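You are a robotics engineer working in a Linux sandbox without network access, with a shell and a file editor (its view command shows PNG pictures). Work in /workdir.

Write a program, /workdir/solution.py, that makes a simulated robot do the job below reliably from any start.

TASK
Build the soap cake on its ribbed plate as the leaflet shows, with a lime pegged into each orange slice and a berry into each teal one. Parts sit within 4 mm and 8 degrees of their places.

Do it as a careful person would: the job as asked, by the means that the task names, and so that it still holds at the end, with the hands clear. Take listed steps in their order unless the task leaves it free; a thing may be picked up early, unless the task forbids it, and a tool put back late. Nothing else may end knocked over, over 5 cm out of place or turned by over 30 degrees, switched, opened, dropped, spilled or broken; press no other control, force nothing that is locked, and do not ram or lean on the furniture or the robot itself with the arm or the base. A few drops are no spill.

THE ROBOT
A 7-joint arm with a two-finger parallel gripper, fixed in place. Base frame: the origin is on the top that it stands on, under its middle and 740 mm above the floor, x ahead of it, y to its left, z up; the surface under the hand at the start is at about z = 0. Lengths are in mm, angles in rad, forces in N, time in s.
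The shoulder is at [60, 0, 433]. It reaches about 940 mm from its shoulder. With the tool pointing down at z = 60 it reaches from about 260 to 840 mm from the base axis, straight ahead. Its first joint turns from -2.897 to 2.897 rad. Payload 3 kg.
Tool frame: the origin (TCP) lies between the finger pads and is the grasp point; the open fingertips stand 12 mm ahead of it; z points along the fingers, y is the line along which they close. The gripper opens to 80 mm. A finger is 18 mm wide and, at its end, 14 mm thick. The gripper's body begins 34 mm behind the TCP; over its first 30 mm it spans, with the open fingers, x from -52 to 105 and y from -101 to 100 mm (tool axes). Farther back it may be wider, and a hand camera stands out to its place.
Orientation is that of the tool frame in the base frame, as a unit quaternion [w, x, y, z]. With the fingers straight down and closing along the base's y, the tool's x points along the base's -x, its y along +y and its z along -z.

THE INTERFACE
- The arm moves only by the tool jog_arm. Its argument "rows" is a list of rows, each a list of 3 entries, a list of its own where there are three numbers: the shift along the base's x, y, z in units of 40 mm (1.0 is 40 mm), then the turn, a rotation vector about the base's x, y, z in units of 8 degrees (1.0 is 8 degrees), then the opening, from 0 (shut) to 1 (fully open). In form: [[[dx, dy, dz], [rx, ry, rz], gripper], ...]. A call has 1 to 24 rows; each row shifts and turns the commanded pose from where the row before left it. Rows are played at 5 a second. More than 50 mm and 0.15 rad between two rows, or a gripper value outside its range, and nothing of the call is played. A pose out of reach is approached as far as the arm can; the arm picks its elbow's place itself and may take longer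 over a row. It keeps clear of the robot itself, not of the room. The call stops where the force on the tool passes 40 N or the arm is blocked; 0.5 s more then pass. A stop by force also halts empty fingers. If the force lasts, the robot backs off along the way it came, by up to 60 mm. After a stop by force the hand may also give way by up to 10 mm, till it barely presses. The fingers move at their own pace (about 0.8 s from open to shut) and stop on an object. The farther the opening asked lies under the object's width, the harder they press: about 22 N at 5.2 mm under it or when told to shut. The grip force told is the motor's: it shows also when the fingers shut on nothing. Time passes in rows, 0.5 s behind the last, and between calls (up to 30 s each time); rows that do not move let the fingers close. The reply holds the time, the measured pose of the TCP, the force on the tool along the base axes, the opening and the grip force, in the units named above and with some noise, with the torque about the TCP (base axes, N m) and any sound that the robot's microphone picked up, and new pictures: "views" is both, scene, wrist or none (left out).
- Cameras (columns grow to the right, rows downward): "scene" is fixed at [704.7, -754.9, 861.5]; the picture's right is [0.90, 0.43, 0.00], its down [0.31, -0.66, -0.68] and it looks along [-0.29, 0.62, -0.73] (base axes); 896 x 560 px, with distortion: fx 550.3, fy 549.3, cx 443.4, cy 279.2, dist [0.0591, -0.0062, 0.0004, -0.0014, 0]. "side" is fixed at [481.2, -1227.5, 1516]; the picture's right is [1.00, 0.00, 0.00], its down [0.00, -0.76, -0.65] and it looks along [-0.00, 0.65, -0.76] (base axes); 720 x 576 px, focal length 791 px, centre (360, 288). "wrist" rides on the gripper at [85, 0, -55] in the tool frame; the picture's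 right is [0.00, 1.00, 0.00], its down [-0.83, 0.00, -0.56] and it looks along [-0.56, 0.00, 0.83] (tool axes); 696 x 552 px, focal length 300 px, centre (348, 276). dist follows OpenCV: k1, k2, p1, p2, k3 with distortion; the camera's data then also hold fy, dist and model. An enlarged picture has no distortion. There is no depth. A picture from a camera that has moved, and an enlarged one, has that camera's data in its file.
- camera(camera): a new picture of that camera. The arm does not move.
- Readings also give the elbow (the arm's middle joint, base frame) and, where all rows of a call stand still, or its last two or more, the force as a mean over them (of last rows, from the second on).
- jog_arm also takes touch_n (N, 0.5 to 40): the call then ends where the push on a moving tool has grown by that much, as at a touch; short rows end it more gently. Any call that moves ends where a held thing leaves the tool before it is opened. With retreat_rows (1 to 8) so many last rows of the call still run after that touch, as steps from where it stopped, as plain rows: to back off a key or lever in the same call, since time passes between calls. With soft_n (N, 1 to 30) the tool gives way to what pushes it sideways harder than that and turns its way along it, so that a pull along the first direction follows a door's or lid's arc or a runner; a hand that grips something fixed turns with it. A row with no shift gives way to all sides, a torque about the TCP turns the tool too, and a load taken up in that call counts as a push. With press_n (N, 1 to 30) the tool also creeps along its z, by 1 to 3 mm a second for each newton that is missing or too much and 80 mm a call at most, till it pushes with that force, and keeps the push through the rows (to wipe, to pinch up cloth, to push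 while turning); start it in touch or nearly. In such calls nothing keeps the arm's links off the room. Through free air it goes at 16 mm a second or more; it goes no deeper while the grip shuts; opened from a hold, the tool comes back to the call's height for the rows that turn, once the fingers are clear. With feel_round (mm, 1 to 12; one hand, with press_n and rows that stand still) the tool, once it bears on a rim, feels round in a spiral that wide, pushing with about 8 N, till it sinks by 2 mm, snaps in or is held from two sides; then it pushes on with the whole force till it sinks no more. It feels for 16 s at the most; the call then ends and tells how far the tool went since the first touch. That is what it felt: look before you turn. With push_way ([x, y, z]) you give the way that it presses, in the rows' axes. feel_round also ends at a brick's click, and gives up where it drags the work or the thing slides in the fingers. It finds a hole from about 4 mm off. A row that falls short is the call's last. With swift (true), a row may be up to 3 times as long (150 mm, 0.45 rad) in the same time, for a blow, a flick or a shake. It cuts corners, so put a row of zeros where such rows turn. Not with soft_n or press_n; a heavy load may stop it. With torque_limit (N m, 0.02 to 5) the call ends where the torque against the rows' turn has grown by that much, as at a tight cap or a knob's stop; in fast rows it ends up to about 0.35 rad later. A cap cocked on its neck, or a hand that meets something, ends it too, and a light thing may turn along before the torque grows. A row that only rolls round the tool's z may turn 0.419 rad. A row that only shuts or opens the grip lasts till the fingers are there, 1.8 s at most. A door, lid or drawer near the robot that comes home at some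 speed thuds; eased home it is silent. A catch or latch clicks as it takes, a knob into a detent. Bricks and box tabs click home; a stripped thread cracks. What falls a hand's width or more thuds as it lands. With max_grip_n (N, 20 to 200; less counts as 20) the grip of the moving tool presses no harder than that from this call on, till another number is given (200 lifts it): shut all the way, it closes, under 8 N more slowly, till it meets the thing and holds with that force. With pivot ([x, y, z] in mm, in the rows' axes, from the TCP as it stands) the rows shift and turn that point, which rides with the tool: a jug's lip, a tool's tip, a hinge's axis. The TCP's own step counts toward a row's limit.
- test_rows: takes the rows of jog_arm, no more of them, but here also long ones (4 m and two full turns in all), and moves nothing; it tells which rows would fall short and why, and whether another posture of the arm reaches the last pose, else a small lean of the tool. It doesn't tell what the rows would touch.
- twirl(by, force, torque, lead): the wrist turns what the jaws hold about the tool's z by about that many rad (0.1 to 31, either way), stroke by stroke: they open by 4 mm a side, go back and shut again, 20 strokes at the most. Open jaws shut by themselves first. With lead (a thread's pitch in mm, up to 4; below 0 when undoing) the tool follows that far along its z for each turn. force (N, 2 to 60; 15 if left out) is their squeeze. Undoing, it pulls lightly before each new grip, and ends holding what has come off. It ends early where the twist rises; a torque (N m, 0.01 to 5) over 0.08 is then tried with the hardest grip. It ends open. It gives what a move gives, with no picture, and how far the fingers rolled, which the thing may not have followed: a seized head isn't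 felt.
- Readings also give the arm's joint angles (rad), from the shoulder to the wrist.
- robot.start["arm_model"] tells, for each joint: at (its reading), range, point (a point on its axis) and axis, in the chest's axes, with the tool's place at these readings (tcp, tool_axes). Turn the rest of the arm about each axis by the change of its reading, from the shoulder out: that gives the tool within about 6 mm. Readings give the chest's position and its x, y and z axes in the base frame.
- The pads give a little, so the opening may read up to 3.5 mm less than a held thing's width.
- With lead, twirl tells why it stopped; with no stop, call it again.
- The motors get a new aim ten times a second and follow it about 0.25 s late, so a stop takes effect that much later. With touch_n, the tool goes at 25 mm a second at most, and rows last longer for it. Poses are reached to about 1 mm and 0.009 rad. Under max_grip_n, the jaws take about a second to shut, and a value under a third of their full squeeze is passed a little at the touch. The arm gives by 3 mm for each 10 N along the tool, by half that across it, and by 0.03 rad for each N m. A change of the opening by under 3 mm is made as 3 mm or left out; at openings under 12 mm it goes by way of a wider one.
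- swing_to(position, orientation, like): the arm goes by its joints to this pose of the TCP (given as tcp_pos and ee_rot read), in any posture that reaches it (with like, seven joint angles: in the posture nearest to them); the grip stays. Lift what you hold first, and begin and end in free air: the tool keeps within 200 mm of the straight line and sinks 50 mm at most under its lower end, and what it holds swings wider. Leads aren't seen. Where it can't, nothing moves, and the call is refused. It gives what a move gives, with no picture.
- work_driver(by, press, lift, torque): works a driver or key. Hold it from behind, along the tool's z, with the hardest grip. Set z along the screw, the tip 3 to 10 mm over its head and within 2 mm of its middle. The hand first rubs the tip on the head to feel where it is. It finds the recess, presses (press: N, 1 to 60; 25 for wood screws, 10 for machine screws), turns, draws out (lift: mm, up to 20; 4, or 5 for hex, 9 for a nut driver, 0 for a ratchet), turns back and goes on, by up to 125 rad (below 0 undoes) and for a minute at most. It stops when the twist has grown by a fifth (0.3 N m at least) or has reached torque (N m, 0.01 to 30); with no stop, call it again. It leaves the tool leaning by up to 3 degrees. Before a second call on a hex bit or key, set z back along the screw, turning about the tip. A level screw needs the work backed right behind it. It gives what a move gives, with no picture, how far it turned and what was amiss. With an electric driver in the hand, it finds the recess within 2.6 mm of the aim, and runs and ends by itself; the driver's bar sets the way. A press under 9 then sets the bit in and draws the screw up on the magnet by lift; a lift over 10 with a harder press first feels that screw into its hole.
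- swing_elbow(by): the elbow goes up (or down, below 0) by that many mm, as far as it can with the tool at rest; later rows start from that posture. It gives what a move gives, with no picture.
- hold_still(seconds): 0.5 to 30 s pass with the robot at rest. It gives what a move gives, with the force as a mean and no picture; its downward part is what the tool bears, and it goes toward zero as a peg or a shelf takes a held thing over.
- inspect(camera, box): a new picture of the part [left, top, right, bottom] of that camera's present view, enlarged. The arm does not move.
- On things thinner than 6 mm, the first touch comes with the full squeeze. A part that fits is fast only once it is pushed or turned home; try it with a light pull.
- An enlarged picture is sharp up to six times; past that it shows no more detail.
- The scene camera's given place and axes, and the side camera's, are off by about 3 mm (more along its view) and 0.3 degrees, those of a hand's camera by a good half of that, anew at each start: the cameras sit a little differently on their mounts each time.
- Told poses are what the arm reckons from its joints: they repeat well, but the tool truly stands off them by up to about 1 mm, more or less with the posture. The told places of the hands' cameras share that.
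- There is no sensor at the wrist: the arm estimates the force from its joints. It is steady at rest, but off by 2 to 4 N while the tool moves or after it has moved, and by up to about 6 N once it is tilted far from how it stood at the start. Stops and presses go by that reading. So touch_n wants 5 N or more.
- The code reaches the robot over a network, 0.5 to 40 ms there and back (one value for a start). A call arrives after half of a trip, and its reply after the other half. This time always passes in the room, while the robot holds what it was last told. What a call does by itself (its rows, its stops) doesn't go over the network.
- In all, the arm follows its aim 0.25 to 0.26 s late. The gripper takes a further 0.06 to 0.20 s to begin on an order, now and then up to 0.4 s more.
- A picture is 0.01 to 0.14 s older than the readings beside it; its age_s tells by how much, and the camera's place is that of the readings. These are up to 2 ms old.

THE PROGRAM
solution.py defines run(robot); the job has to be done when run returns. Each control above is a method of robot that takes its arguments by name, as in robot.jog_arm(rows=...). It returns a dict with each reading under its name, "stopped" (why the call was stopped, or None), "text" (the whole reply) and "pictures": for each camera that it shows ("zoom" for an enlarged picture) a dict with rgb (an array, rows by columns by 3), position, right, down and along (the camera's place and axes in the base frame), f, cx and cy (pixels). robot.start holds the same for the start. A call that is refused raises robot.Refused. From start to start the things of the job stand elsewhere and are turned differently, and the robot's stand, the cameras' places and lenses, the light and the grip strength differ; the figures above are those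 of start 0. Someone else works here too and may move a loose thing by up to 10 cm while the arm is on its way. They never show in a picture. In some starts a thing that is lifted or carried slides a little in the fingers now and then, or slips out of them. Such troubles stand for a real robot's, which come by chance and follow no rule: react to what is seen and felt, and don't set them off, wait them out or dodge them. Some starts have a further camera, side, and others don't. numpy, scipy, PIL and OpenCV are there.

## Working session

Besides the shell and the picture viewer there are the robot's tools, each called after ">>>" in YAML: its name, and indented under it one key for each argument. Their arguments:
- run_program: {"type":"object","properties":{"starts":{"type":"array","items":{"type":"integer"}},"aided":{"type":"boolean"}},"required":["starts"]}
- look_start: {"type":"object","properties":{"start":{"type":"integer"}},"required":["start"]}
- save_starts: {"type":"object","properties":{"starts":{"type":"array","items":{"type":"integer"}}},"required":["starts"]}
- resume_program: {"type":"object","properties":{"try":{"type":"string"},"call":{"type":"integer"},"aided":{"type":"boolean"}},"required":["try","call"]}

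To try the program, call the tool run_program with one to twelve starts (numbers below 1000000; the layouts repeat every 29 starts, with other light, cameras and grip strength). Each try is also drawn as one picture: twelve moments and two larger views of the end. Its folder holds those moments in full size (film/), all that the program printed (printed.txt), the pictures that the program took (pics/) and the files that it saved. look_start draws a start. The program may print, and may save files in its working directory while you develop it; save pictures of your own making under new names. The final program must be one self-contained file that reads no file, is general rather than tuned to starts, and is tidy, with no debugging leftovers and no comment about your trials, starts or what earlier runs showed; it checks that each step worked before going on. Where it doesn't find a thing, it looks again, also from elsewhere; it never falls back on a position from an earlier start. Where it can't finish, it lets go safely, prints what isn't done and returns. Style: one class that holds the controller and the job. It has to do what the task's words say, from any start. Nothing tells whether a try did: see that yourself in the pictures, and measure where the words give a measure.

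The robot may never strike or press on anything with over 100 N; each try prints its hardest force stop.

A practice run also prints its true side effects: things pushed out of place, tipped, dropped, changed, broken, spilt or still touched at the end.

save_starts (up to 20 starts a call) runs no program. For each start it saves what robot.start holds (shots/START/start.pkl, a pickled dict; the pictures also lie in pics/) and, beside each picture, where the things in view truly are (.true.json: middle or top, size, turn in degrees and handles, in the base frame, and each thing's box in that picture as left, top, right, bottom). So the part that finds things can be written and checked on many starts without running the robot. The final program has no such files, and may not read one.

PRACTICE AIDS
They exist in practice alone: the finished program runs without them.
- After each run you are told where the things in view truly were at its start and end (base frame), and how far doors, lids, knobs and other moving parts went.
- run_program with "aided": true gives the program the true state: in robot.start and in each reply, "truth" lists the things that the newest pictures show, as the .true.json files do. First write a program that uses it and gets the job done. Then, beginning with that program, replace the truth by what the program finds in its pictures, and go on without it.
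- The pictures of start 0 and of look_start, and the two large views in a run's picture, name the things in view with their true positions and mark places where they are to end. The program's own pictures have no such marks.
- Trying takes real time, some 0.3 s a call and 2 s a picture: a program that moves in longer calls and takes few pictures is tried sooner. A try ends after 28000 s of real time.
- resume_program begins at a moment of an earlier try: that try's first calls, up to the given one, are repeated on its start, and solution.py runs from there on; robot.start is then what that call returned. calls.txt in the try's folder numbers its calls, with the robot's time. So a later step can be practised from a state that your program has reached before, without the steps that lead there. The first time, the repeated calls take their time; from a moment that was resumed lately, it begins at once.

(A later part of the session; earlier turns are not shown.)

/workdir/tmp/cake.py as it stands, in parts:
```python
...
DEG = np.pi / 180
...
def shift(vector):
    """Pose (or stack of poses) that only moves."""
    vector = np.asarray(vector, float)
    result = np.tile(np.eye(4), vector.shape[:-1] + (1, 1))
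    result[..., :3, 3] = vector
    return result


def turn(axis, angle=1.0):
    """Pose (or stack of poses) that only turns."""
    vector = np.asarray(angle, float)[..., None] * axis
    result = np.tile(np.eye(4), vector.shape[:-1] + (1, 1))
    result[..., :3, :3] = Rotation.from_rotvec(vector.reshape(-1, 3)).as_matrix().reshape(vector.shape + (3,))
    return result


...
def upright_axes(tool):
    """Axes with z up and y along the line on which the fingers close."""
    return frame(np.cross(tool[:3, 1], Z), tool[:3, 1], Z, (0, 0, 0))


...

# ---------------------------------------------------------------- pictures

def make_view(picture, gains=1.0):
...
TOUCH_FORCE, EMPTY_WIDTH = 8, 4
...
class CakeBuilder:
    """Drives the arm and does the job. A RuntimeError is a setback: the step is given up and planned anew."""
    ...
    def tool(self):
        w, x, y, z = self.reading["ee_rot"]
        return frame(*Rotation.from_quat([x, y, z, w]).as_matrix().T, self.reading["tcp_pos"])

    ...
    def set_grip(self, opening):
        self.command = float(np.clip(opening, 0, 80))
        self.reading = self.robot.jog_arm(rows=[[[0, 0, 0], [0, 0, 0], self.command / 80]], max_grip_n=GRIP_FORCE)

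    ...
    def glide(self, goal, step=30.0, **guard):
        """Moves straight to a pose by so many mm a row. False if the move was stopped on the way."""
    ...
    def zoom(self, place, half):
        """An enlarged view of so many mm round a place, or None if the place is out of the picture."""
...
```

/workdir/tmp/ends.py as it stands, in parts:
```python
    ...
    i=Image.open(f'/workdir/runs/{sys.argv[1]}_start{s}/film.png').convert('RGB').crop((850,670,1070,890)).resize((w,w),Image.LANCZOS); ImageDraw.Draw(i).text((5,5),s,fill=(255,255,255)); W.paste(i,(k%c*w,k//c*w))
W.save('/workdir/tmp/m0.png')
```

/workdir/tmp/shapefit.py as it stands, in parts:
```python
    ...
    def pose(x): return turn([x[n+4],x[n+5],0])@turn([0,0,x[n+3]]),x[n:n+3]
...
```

>>> run_program:
  starts: [24,53,82,111,198]

```text
start 24: the program ran to its end; ended at 193 s after 199 calls; force stops 0; side effects: none; picture: runs/036_start24/film.png
truly, at the start (base frame, mm): lemongrass soap slice middle [205.0, 355.0, 29.0], turned 180.0 degrees; pegged soap lime middle [166.0, -6.0, 25.0], turned 15.0 degrees; mint soap slice middle [175.0, 437.0, 29.0], turned 2.0 degrees; soap berry middle [177.0, -97.0, 26.0], turned 36.0 degrees; lemongrass soap slice middle [468.0, 531.0, 29.0], turned 2.0 degrees; pegged soap lime middle [257.0, -144.0, 25.0], turned -158.0 degrees; mint soap slice middle [172.0, 592.0, 29.0], turned -35.0 degrees; soap berry middle [442.0, 287.0, 26.0], turned 174.0 degrees; lemongrass soap slice middle [312.0, 488.0, 29.0], turned -6.0 degrees; pegged soap lime middle [391.0, 65.0, 25.0], turned 73.0 degrees; mint soap slice middle [432.0, 402.0, 29.0], turned -72.0 degrees; soap berry middle [456.0, -46.0, 26.0], turned -88.0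 degrees; lemongrass soap slice middle [285.0, 347.0, 29.0], turned 57.0 degrees; pegged soap lime middle [423.0, 222.0, 25.0], turned -179.0 degrees; mint soap slice middle [316.0, 631.0, 24.0], turned -7.0 degrees; soap berry middle [443.0, -2.0, 26.0], turned 151.0 degrees
truly, at the end (base frame, mm): lemongrass soap slice middle [205.0, 355.0, 29.0], turned -180.0 degrees; pegged soap lime middle [142.0, -23.0, 10.0], turned 170.0 degrees; mint soap slice middle [175.0, 437.0, 29.0], turned 2.0 degrees; soap berry middle [177.0, -97.0, 26.0], turned 35.0 degrees; lemongrass soap slice middle [468.0, 531.0, 29.0], turned 2.0 degrees; pegged soap lime middle [257.0, -144.0, 25.0], turned -158.0 degrees; mint soap slice middle [172.0, 592.0, 29.0], turned -35.0 degrees; soap berry middle [442.0, 287.0, 26.0], turned 174.0 degrees; lemongrass soap slice middle [312.0, 488.0, 29.0], turned -6.0 degrees; pegged soap lime middle [391.0, 65.0, 25.0], turned 73.0 degrees; mint soap slice middle [432.0, 402.0, 29.0], turned -72.0 degrees; soap berry middle [456.0, -46.0, 26.0], turned -88.0 degrees; lemongrass soap slice middle [285.0, 347.0, 29.0], turned 57.0 degrees; pegged soap lime middle [423.0, 222.0, 25.0], turned -179.0 degrees; mint soap slice middle [316.0, 631.0, 24.0], turned -7.0 degrees; soap berry middle [443.0, -2.0, 26.0], turned 150.0 degrees
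373MB 148s 4 setbacks; CUT

start 53: the program ran to its end; ended at 174 s after 184 calls; force stops 0; side effects: none; picture: runs/036_start53/film.png
truly, at the start (base frame, mm): lemongrass soap slice middle [205.0, 355.0, 29.0], turned -180.0 degrees; pegged soap lime middle [166.0, -6.0, 25.0], turned 15.0 degrees; mint soap slice middle [174.0, 437.0, 29.0], turned 2.0 degrees; soap berry middle [177.0, -97.0, 26.0], turned 36.0 degrees; lemongrass soap slice middle [467.0, 531.0, 29.0], turned 2.0 degrees; pegged soap lime middle [257.0, -144.0, 25.0], turned -158.0 degrees; mint soap slice middle [172.0, 592.0, 29.0], turned -35.0 degrees; soap berry middle [442.0, 287.0, 26.0], turned 174.0 degrees; lemongrass soap slice middle [311.0, 488.0, 29.0], turned -6.0 degrees; pegged soap lime middle [391.0, 65.0, 25.0], turned 73.0 degrees; mint soap slice middle [432.0, 403.0, 29.0], turned -72.0 degrees; soap berry middle [456.0, -46.0, 26.0], turned -88.0 degrees; lemongrass soap slice middle [285.0, 347.0, 29.0], turned 57.0 degrees; pegged soap lime middle [423.0, 222.0, 25.0], turned -179.0 degrees; mint soap slice middle [316.0, 632.0, 24.0], turned -7.0 degrees; soap berry middle [443.0, -2.0, 26.0], turned 151.0 degrees
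truly, at the end (base frame, mm): lemongrass soap slice middle [205.0, 355.0, 29.0], turned -180.0 degrees; pegged soap lime middle [115.0, -34.0, 7.0], turned 142.0 degrees; mint soap slice middle [174.0, 437.0, 29.0], turned 2.0 degrees; soap berry middle [177.0, -97.0, 26.0], turned 36.0 degrees; lemongrass soap slice middle [467.0, 531.0, 29.0], turned 2.0 degrees; pegged soap lime middle [257.0, -144.0, 25.0], turned -158.0 degrees; mint soap slice middle [172.0, 592.0, 29.0], turned -35.0 degrees; soap berry middle [442.0, 287.0, 26.0], turned 174.0 degrees; lemongrass soap slice middle [311.0, 488.0, 29.0], turned -6.0 degrees; pegged soap lime middle [391.0, 65.0, 25.0], turned 73.0 degrees; mint soap slice middle [432.0, 403.0, 29.0], turned -72.0 degrees; soap berry middle [456.0, -46.0, 26.0], turned -88.0 degrees; lemongrass soap slice middle [285.0, 347.0, 29.0], turned 57.0 degrees; pegged soap lime middle [423.0, 222.0, 25.0], turned -179.0 degrees; mint soap slice middle [316.0, 632.0, 24.0], turned -7.0 degrees; soap berry middle [443.0, -2.0, 26.0], turned 151.0 degrees
374MB 143s 3 setbacks; CUT

start 82: the program ran to its end; ended at 209 s after 207 calls; force stops 0; side effects: none; picture: runs/036_start82/film.png
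truly, at the start (base frame, mm): lemongrass soap slice middle [205.0, 355.0, 29.0], turned 180.0 degrees; pegged soap lime middle [166.0, -6.0, 25.0], turned 15.0 degrees; mint soap slice middle [175.0, 437.0, 29.0], turned 2.0 degrees; soap berry middle [177.0, -97.0, 26.0], turned 36.0 degrees; lemongrass soap slice middle [468.0, 531.0, 29.0], turned 2.0 degrees; pegged soap lime middle [257.0, -144.0, 25.0], turned -158.0 degrees; mint soap slice middle [172.0, 592.0, 29.0], turned -35.0 degrees; soap berry middle [442.0, 287.0, 26.0], turned 174.0 degrees; lemongrass soap slice middle [312.0, 488.0, 29.0], turned -6.0 degrees; pegged soap lime middle [391.0, 65.0, 25.0], turned 73.0 degrees; mint soap slice middle [432.0, 402.0, 29.0], turned -72.0 degrees; soap berry middle [456.0, -46.0, 26.0], turned -88.0 degrees; lemongrass soap slice middle [285.0, 347.0, 29.0], turned 57.0 degrees; pegged soap lime middle [423.0, 222.0, 25.0], turned -179.0 degrees; mint soap slice middle [316.0, 631.0, 24.0], turned -7.0 degrees; soap berry middle [443.0, -2.0, 26.0], turned 151.0 degrees
truly, at the end (base frame, mm): lemongrass soap slice middle [205.0, 355.0, 29.0], turned 180.0 degrees; pegged soap lime middle [118.0, -39.0, 7.0], turned -132.0 degrees; mint soap slice middle [175.0, 437.0, 29.0], turned 1.0 degrees; soap berry middle [177.0, -97.0, 26.0], turned 35.0 degrees; lemongrass soap slice middle [468.0, 531.0, 29.0], turned 2.0 degrees; pegged soap lime middle [257.0, -144.0, 25.0], turned -158.0 degrees; mint soap slice middle [172.0, 592.0, 29.0], turned -35.0 degrees; soap berry middle [442.0, 287.0, 26.0], turned 174.0 degrees; lemongrass soap slice middle [312.0, 488.0, 29.0], turned -6.0 degrees; pegged soap lime middle [391.0, 65.0, 25.0], turned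 73.0 degrees; mint soap slice middle [432.0, 402.0, 29.0], turned -72.0 degrees; soap berry middle [456.0, -46.0, 26.0], turned -88.0 degrees; lemongrass soap slice middle [285.0, 347.0, 29.0], turned 57.0 degrees; pegged soap lime middle [423.0, 222.0, 25.0], turned -179.0 degrees; mint soap slice middle [316.0, 631.0, 24.0], turned -7.0 degrees; soap berry middle [443.0, -2.0, 26.0], turned 150.0 degrees
380MB 153s 4 setbacks; CUT

start 111: the program ran to its end; ended at 212 s after 210 calls; force stops 0; side effects: none; picture: runs/036_start111/film.png
truly, at the start (base frame, mm): lemongrass soap slice middle [205.0, 355.0, 29.0], turned -180.0 degrees; pegged soap lime middle [166.0, -6.0, 25.0], turned 15.0 degrees; mint soap slice middle [174.0, 437.0, 29.0], turned 2.0 degrees; soap berry middle [177.0, -97.0, 26.0], turned 36.0 degrees; lemongrass soap slice middle [467.0, 531.0, 29.0], turned 2.0 degrees; pegged soap lime middle [257.0, -144.0, 25.0], turned -158.0 degrees; mint soap slice middle [172.0, 592.0, 29.0], turned -35.0 degrees; soap berry middle [442.0, 287.0, 26.0], turned 174.0 degrees; lemongrass soap slice middle [311.0, 488.0, 29.0], turned -6.0 degrees; pegged soap lime middle [391.0, 65.0, 25.0], turned 73.0 degrees; mint soap slice middle [432.0, 403.0, 29.0], turned -72.0 degrees; soap berry middle [456.0, -46.0, 26.0], turned -88.0 degrees; lemongrass soap slice middle [285.0, 347.0, 29.0], turned 57.0 degrees; pegged soap lime middle [423.0, 222.0, 25.0], turned -179.0 degrees; mint soap slice middle [316.0, 632.0, 24.0], turned -7.0 degrees; soap berry middle [443.0, -2.0, 26.0], turned 151.0 degrees
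truly, at the end (base frame, mm): lemongrass soap slice middle [205.0, 355.0, 29.0], turned -180.0 degrees; pegged soap lime middle [134.0, -5.0, 9.0], turned -162.0 degrees; mint soap slice middle [174.0, 437.0, 29.0], turned 2.0 degrees; soap berry middle [177.0, -97.0, 26.0], turned 36.0 degrees; lemongrass soap slice middle [467.0, 531.0, 29.0], turned 2.0 degrees; pegged soap lime middle [257.0, -144.0, 25.0], turned -158.0 degrees; mint soap slice middle [172.0, 592.0, 29.0], turned -35.0 degrees; soap berry middle [442.0, 287.0, 26.0], turned 174.0 degrees; lemongrass soap slice middle [311.0, 488.0, 29.0], turned -6.0 degrees; pegged soap lime middle [391.0, 65.0, 25.0], turned 73.0 degrees; mint soap slice middle [432.0, 403.0, 29.0], turned -72.0 degrees; soap berry middle [456.0, -46.0, 26.0], turned -88.0 degrees; lemongrass soap slice middle [285.0, 347.0, 29.0], turned 57.0 degrees; pegged soap lime middle [423.0, 222.0, 25.0], turned -179.0 degrees; mint soap slice middle [316.0, 632.0, 24.0], turned -7.0 degrees; soap berry middle [443.0, -2.0, 26.0], turned 151.0 degrees
371MB 158s 5 setbacks; CUT

start 198: the program ran to its end; ended at 181 s after 171 calls; force stops 0; side effects: none; picture: runs/036_start198/film.png
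truly, at the start (base frame, mm): lemongrass soap slice middle [205.0, 355.0, 29.0], turned -180.0 degrees; pegged soap lime middle [166.0, -6.0, 25.0], turned 15.0 degrees; mint soap slice middle [174.0, 437.0, 29.0], turned 2.0 degrees; soap berry middle [177.0, -97.0, 26.0], turned 36.0 degrees; lemongrass soap slice middle [467.0, 531.0, 29.0], turned 2.0 degrees; pegged soap lime middle [257.0, -144.0, 25.0], turned -158.0 degrees; mint soap slice middle [172.0, 592.0, 29.0], turned -35.0 degrees; soap berry middle [442.0, 287.0, 26.0], turned 174.0 degrees; lemongrass soap slice middle [311.0, 488.0, 29.0], turned -6.0 degrees; pegged soap lime middle [391.0, 65.0, 25.0], turned 73.0 degrees; mint soap slice middle [432.0, 403.0, 29.0], turned -72.0 degrees; soap berry middle [456.0, -46.0, 26.0], turned -88.0 degrees; lemongrass soap slice middle [285.0, 347.0, 29.0], turned 57.0 degrees; pegged soap lime middle [423.0, 222.0, 25.0], turned -179.0 degrees; mint soap slice middle [316.0, 632.0, 24.0], turned -7.0 degrees; soap berry middle [443.0, -2.0, 26.0], turned 151.0 degrees
truly, at the end (base frame, mm): lemongrass soap slice middle [205.0, 355.0, 29.0], turned -180.0 degrees; pegged soap lime middle [130.0, -50.0, 7.0], turned -96.0 degrees; mint soap slice middle [174.0, 437.0, 29.0], turned 2.0 degrees; soap berry middle [177.0, -97.0, 26.0], turned 36.0 degrees; lemongrass soap slice middle [467.0, 531.0, 29.0], turned 2.0 degrees; pegged soap lime middle [257.0, -144.0, 25.0], turned -158.0 degrees; mint soap slice middle [172.0, 592.0, 29.0], turned -35.0 degrees; soap berry middle [442.0, 287.0, 26.0], turned 174.0 degrees; lemongrass soap slice middle [311.0, 488.0, 29.0], turned -6.0 degrees; pegged soap lime middle [391.0, 65.0, 25.0], turned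 73.0 degrees; mint soap slice middle [432.0, 403.0, 29.0], turned -72.0 degrees; soap berry middle [456.0, -46.0, 26.0], turned -88.0 degrees; lemongrass soap slice middle [285.0, 347.0, 29.0], turned 57.0 degrees; pegged soap lime middle [423.0, 222.0, 25.0], turned -179.0 degrees; mint soap slice middle [316.0, 632.0, 24.0], turned -7.0 degrees; soap berry middle [443.0, -2.0, 26.0], turned 151.0 degrees
369MB 141s 4 setbacks; CUT
```

```bash
cd /workdir; for s in 24 53 82 111 198; do echo == $s; grep -B3 -A4 "closed" runs/036_start$s/log.txt | cut -c1-170 | head -12; done
```

```text
== 24
   137 PICK lime [166.5  -6.   25.5] t0 h15 cost 22.9 w41/51 [174.  -7.  43.] lean 35 cam -35 sl 0 way [ 99. -19.] -> [228. 520.   9.] t0 l35 3s #23 call 163
   150   fit reach_for lime #24 d [ 0.5 -0.3  0.1] r [ 0.   0.  -0.2] sup 1.00
   160   descend  to 0.0 short -0.2 err [-0.9  0.6] 0.3deg F [2.6 0.8 1.1] 
   174   closed 0.0 11.7
   178 SEARCH [167.  -6.  10.] {'lime': 1}
   193 ### Setback: the fingers missed the lime part.
   193 CUT #25 18
   193 ### The cake is complete.
== 53
   123 PICK lime [167.1  -6.   25.3] t0 h15 cost 20.6 w41/51 [172.  -7.  42.] lean 35 cam -35 sl 0 way [ 89. -17.] -> [353. 401.   9.] t0 l35 6s #21 call 152
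   135   fit reach_for lime #22 d [ 0.2 -0.4  0.1] r [ 0.   0.  -0.2] sup 0.99
   144   descend  to 0.0 short 0.0 err [0.6 0.6] 0.5deg F [-0.9 -1.  -1.4] 
   159   closed 0.0 25.7
   163 SEARCH [167.  -6.   9.] {'lime': 1}
   174 ### Setback: the fingers missed the lime part.
   174 CUT #23 18
   174 ### The cake is complete.
== 82
   156 PICK lime [166.3  -6.5  26.1] t0 h16 cost 22.1 w40/66 [174.  -8.  43.] lean 35 cam -35 sl 0 way [ 74. -18.] -> [228. 520.   9.] t0 l35 3s #23 call 174
   168   fit reach_for lime #24 d [0.7 0.1 0. ] r [-0.   0.  -0.3] sup 0.98
   177   descend  to 0.0 short 0.2 err [-0.8  0.2] 0.3deg F [1.  1.4 0.7] 
   192   closed 0.0 17.8
   196 SEARCH [167.  -6.  10.] {'lime': 1}
   209 ### Setback: the fingers missed the lime part.
   209 CUT #25 18
   209 ### The cake is complete.
== 111
   149 PICK lime [166.6  -5.8  24.8] t0 h-165 cost 23.3 w41/49 [174.  -7.  42.] lean 35 cam -35 sl 0 way [100. -19.] -> [228. 520.   9.] t0 l35 3s #23 call 168
   161   fit reach_for lime #24 d [ 0.4 -0.4  0.2] r [ 0.   0.  -0.3] sup 1.00
   170   descend  to 0.0 short -0.5 err [0.  0.1] 0.1deg F [-0.1  1.4  1. ] 
   185   closed 0.0 6.1
   190 SEARCH [167.  -6.   9.] {'lime': 1}
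   212   rec lime [136.1  -5.8   9.6] t105 h13 sup 1.08 n3 #25
   212 ### Setback: the fingers missed the lime part.
   212 ### Setback: no grasp.
== 198
   123 PICK lime [166.7  -6.1  26. ] t0 h15 cost 22.3 w41/67 [175.  -8.  43.] lean 35 cam -35 sl 0 way [ 92. -17.] -> [353. 400.   9.] t0 l35 7s #23 call 134
   135   fit reach_for lime #24 d [ 1.4 -0.3  0. ] r [-0.   0.   0.1] sup 0.97
   145   descend  to 0.0 short 0.2 err [-0.4 -0.5] 0.2deg F [-1.2  1.2  2.2] 
   160   closed 0.0 16.8
   166 SEARCH [168.  -6.  10.] {'lime': 1}
   181 ### Setback: the fingers missed the lime part.
   181 CUT #25 18
   181 ### The cake is complete.
```

```bash
cd /workdir; sed -n '156,172p' runs/036_start53/calls.txt | tr '\n' ';'; cat > tmp/dev_stroke.py <<'E'
import sys; sys.path.insert(0,'/workdir/tmp')
import numpy as np, cv2
from cake import *
def setup(robot):
    b=CakeBuilder.__new__(CakeBuilder); b.robot=robot; b.reading=robot.hold_still(seconds=0.5); b.command=b.reading['width']; b.gains=1.0; b.correction=np.eye(4)
    r=robot.camera(camera='wrist'); robot.start['pictures']=r['pictures']; b.mount=np.linalg.inv(b.tool)@make_view(r['pictures']['wrist']).told
    ims=[]
    def shot(tag):
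        v=b.zoom(np.array([167,-6,25.]),45); im=cv2.resize(v.image,(330,262),interpolation=cv2.INTER_AREA); cv2.putText(im,tag,(5,18),0,0.6,(255,255,0),2); ims.append(im)
        S=np.zeros((262*((len(ims)+3)//4),330*4,3),np.uint8)
        for k,i in enumerate(ims): S[k//4*262:k//4*262+262,k%4*330:k%4*330+330]=i
        cv2.imwrite('sheet.png',S[...,::-1])
    return b,shot
def run(robot):
    b,shot=setup(robot); pose=shift([167,-6,9])@turn(Z,15*DEG); shot('0')
    start, axes = b.tool, upright_axes(b.tool)[:3, :2]
    tip = -23 * np.sign(pose[:3, 1] @ start[:3, 2]) * pose[:3, 1] @ axes
    touch = b.reading["width"] / 2 - abs(tip[1]); print(tip,axes,touch)
    for depth in touch + np.array([0, 4, 8]):
        for stroke in ((0, 3 - depth), (10, -4 - depth)):
            b.glide(shift(axes @ (np.sign(tip) * stroke)) @ start, 2, touch_n=TOUCH_FORCE); shot(str(np.round(stroke)))
    b.glide(start, 2, touch_n=TOUCH_FORCE); shot('end')
E
cat > solution.py <<'E'
import sys; sys.path.insert(0,'/workdir/tmp')
from dev_stroke import run
E
```

```text
156 154.0 s jog_arm;157 156.7 s jog_arm;158 158.8 s jog_arm;159 160.1 s jog_arm;160 160.8 s jog_arm;161 163.3 s jog_arm;162 165.4 s swing_to;163 166.4 s hold_still;164 166.4 s camera;165 168.2 s swing_to;166 169.2 s hold_still;167 169.2 s camera;168 170.9 s swing_to;169 172.5 s swing_to;170 173.5 s hold_still;171 173.5 s camera;
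```

```bash
cd /workdir; sed -n '143,156p' runs/036_start53/calls.txt | tr '\n' ';'
```

```text
143 133.8 s swing_to;144 134.8 s hold_still;145 134.8 s inspect;146 134.8 s test_rows;147 138.3 s jog_arm;148 141.9 s jog_arm;149 143.4 s jog_arm;150 144.1 s jog_arm;151 145.0 s jog_arm;152 146.9 s jog_arm;153 148.6 s jog_arm;154 150.3 s jog_arm;155 152.1 s jog_arm;156 154.0 s jog_arm;
```

>>> resume_program:
  try: "036_start53"
  call: 150

```text
start 53: the program ran to its end; ended at 157 s after 17 calls; force stops 0; side effects: none; picture: runs/037_start53/film.png
truly, at the start (base frame, mm): lemongrass soap slice middle [205.0, 355.0, 29.0], turned -180.0 degrees; pegged soap lime middle [166.0, -6.0, 25.0], turned 15.0 degrees; mint soap slice middle [174.0, 437.0, 29.0], turned 2.0 degrees; soap berry middle [177.0, -97.0, 26.0], turned 36.0 degrees; lemongrass soap slice middle [467.0, 531.0, 29.0], turned 2.0 degrees; pegged soap lime middle [257.0, -144.0, 25.0], turned -158.0 degrees; mint soap slice middle [172.0, 592.0, 29.0], turned -35.0 degrees; soap berry middle [442.0, 287.0, 26.0], turned 174.0 degrees; lemongrass soap slice middle [311.0, 488.0, 29.0], turned -6.0 degrees; pegged soap lime middle [391.0, 65.0, 25.0], turned 73.0 degrees; mint soap slice middle [432.0, 403.0, 29.0], turned -72.0 degrees; soap berry middle [456.0, -46.0, 26.0], turned -88.0 degrees; lemongrass soap slice middle [285.0, 347.0, 29.0], turned 57.0 degrees; pegged soap lime middle [423.0, 222.0, 25.0], turned -179.0 degrees; mint soap slice middle [316.0, 632.0, 24.0], turned -7.0 degrees; soap berry middle [443.0, -2.0, 26.0], turned 151.0 degrees
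truly, at the end (base frame, mm): lemongrass soap slice middle [205.0, 355.0, 29.0], turned -180.0 degrees; pegged soap lime middle [164.0, -1.0, 25.0], turned 14.0 degrees; mint soap slice middle [174.0, 437.0, 29.0], turned 2.0 degrees; soap berry middle [177.0, -97.0, 26.0], turned 36.0 degrees; lemongrass soap slice middle [467.0, 531.0, 29.0], turned 2.0 degrees; pegged soap lime middle [257.0, -144.0, 25.0], turned -158.0 degrees; mint soap slice middle [172.0, 592.0, 29.0], turned -35.0 degrees; soap berry middle [442.0, 287.0, 26.0], turned 174.0 degrees; lemongrass soap slice middle [311.0, 488.0, 29.0], turned -6.0 degrees; pegged soap lime middle [391.0, 65.0, 25.0], turned 73.0 degrees; mint soap slice middle [432.0, 403.0, 29.0], turned -72.0 degrees; soap berry middle [456.0, -46.0, 26.0], turned -88.0 degrees; lemongrass soap slice middle [285.0, 347.0, 29.0], turned 57.0 degrees; pegged soap lime middle [423.0, 222.0, 25.0], turned -179.0 degrees; mint soap slice middle [316.0, 632.0, 24.0], turned -7.0 degrees; soap berry middle [443.0, -2.0, 26.0], turned 151.0 degrees
[-10.05742499  20.68432917] [[-0.98185817 -0.1896153 ]
 [ 0.18961679 -0.98185045]
 [ 0.          0.00396588]] 5.065670829668971
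```

View /workdir/runs/037_start53/sheet.png

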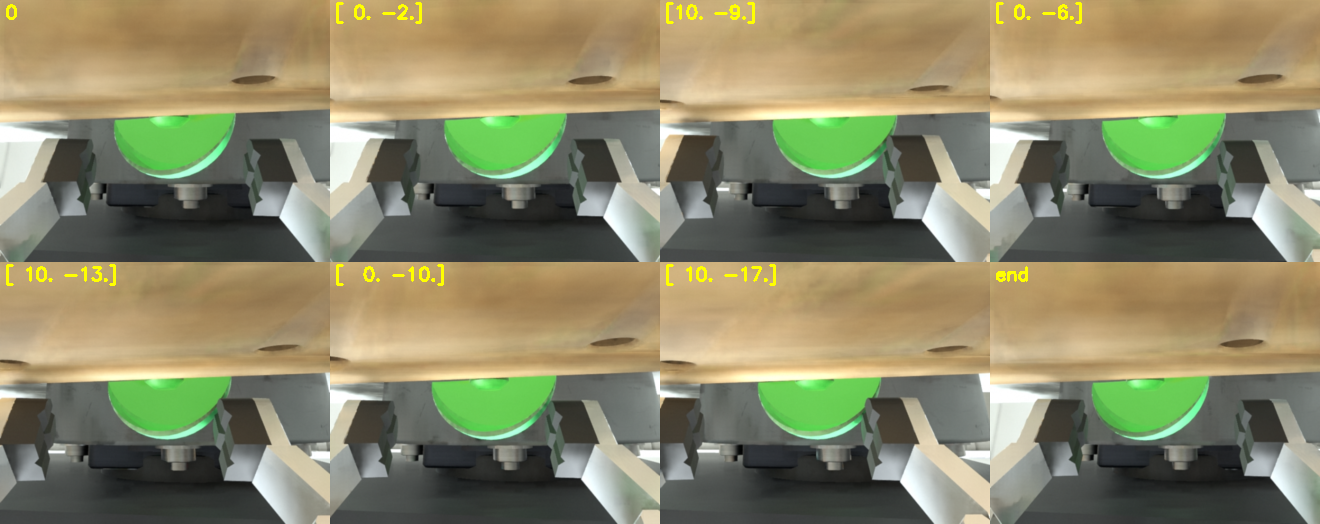

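```bash
cd /workdir; python - <<'E'
s=open('tmp/dev_stroke.py').read()
s=s[:s.index('def run(')]+'''def run(robot):
    b,shot=setup(robot); shot('0')
    b.set_grip(60)
    T=b.tool; T=shift([172.5,-6,41.5])@turn(Z,11*DEG)@shift(-T[:3,3])@T
    b.glide(T,1); print(b.tool[:3,3],b.reading['stopped']); shot('turned')
    for d in (8,13,18,24,30,36,42):
        b.glide(shift(d*np.array([0.26,-0.966,0]))@T,2,touch_n=8); shot(str(d))
    b.glide(shift([0,5,0])@b.tool,2); shot('end')
'''
open('tmp/dev_stroke.py','w').write(s)
E
```

```text
(no output)
```

>>> resume_program:
  try: "036_start53"
  call: 150

```text
start 53: the program ran to its end; ended at 157 s after 22 calls; force stops 0; side effects: none; picture: runs/038_start53/film.png
truly, at the start (base frame, mm): lemongrass soap slice middle [205.0, 355.0, 29.0], turned -180.0 degrees; pegged soap lime middle [166.0, -6.0, 25.0], turned 15.0 degrees; mint soap slice middle [174.0, 437.0, 29.0], turned 2.0 degrees; soap berry middle [177.0, -97.0, 26.0], turned 36.0 degrees; lemongrass soap slice middle [467.0, 531.0, 29.0], turned 2.0 degrees; pegged soap lime middle [257.0, -144.0, 25.0], turned -158.0 degrees; mint soap slice middle [172.0, 592.0, 29.0], turned -35.0 degrees; soap berry middle [442.0, 287.0, 26.0], turned 174.0 degrees; lemongrass soap slice middle [311.0, 488.0, 29.0], turned -6.0 degrees; pegged soap lime middle [391.0, 65.0, 25.0], turned 73.0 degrees; mint soap slice middle [432.0, 403.0, 29.0], turned -72.0 degrees; soap berry middle [456.0, -46.0, 26.0], turned -88.0 degrees; lemongrass soap slice middle [285.0, 347.0, 29.0], turned 57.0 degrees; pegged soap lime middle [423.0, 222.0, 25.0], turned -179.0 degrees; mint soap slice middle [316.0, 632.0, 24.0], turned -7.0 degrees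; soap berry middle [443.0, -2.0, 26.0], turned 151.0 degrees
truly, at the end (base frame, mm): lemongrass soap slice middle [205.0, 355.0, 29.0], turned -180.0 degrees; pegged soap lime middle [115.0, -54.0, 7.0], turned -123.0 degrees; mint soap slice middle [174.0, 437.0, 29.0], turned 2.0 degrees; soap berry middle [177.0, -115.0, 19.0], turned 1.0 degrees; lemongrass soap slice middle [467.0, 531.0, 29.0], turned 2.0 degrees; mint soap slice middle [172.0, 592.0, 29.0], turned -35.0 degrees; soap berry middle [442.0, 287.0, 26.0], turned 174.0 degrees; lemongrass soap slice middle [311.0, 488.0, 29.0], turned -6.0 degrees; pegged soap lime middle [391.0, 65.0, 25.0], turned 73.0 degrees; mint soap slice middle [432.0, 403.0, 29.0], turned -72.0 degrees; soap berry middle [456.0, -46.0, 26.0], turned -88.0 degrees; lemongrass soap slice middle [285.0, 347.0, 29.0], turned 57.0 degrees; pegged soap lime middle [423.0, 222.0, 25.0], turned -179.0 degrees; mint soap slice middle [316.0, 632.0, 24.0], turned -7.0 degrees; soap berry middle [443.0, -2.0, 26.0], turned 151.0 degrees; round rose soap middle [387.0, 535.0, 38.0], turned -90.0 degrees
[173.3  -6.1  41.7] None
```

View /workdir/runs/038_start53/sheet.png

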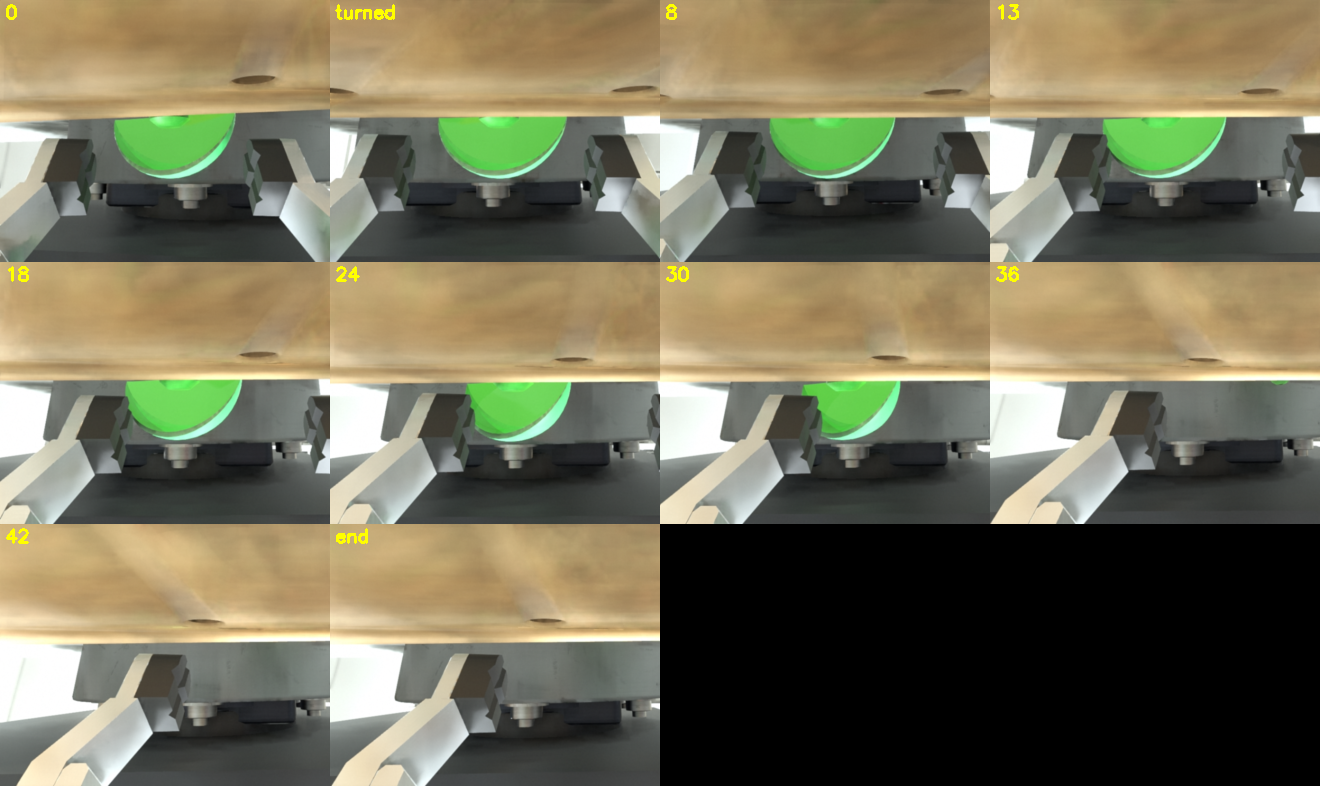

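```bash
cd /workdir; python - <<'E'
s=open('tmp/dev_stroke.py').read()
s=s[:s.index('def run(')]+'''def run(robot):
    b,shot=setup(robot); shot('0')
    T=b.tool
    b.glide(shift([-0.5,-5,0])@T,1); print(b.tool[:3,3],b.reading['stopped']); shot('aside')
    for w in (46,42,38,34,30,26,22,18,14,0):
        b.set_grip(w); shot(str(w)+' '+str(b.reading['width']))
'''
open('tmp/dev_stroke.py','w').write(s)
E
```

```text
(no output)
```

>>> resume_program:
  try: "036_start53"
  call: 150

```text
start 53: the program ran to its end; ended at 158 s after 25 calls; force stops 0; side effects: none; picture: runs/039_start53/film.png
truly, at the start (base frame, mm): lemongrass soap slice middle [205.0, 355.0, 29.0], turned -180.0 degrees; pegged soap lime middle [166.0, -6.0, 25.0], turned 15.0 degrees; mint soap slice middle [174.0, 437.0, 29.0], turned 2.0 degrees; soap berry middle [177.0, -97.0, 26.0], turned 36.0 degrees; lemongrass soap slice middle [467.0, 531.0, 29.0], turned 2.0 degrees; pegged soap lime middle [257.0, -144.0, 25.0], turned -158.0 degrees; mint soap slice middle [172.0, 592.0, 29.0], turned -35.0 degrees; soap berry middle [442.0, 287.0, 26.0], turned 174.0 degrees; lemongrass soap slice middle [311.0, 488.0, 29.0], turned -6.0 degrees; pegged soap lime middle [391.0, 65.0, 25.0], turned 73.0 degrees; mint soap slice middle [432.0, 403.0, 29.0], turned -72.0 degrees; soap berry middle [456.0, -46.0, 26.0], turned -88.0 degrees; lemongrass soap slice middle [285.0, 347.0, 29.0], turned 57.0 degrees; pegged soap lime middle [423.0, 222.0, 25.0], turned -179.0 degrees; mint soap slice middle [316.0, 632.0, 24.0], turned -7.0 degrees; soap berry middle [443.0, -2.0, 26.0], turned 151.0 degrees
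truly, at the end (base frame, mm): lemongrass soap slice middle [205.0, 355.0, 29.0], turned -180.0 degrees; pegged soap lime middle [128.0, -35.0, 16.0], turned 171.0 degrees; mint soap slice middle [174.0, 437.0, 29.0], turned 2.0 degrees; soap berry middle [177.0, -97.0, 26.0], turned 36.0 degrees; lemongrass soap slice middle [467.0, 531.0, 29.0], turned 2.0 degrees; mint soap slice middle [172.0, 592.0, 29.0], turned -35.0 degrees; soap berry middle [442.0, 287.0, 26.0], turned 174.0 degrees; lemongrass soap slice middle [311.0, 488.0, 29.0], turned -6.0 degrees; pegged soap lime middle [391.0, 65.0, 25.0], turned 73.0 degrees; mint soap slice middle [432.0, 403.0, 29.0], turned -72.0 degrees; soap berry middle [456.0, -46.0, 26.0], turned -88.0 degrees; lemongrass soap slice middle [285.0, 347.0, 29.0], turned 57.0 degrees; pegged soap lime middle [423.0, 222.0, 25.0], turned -179.0 degrees; mint soap slice middle [316.0, 632.0, 24.0], turned -7.0 degrees; soap berry middle [443.0, -2.0, 26.0], turned 151.0 degrees; round rose soap middle [387.0, 535.0, 38.0], turned -90.0 degrees
[172.4 -12.   42.9] None
```

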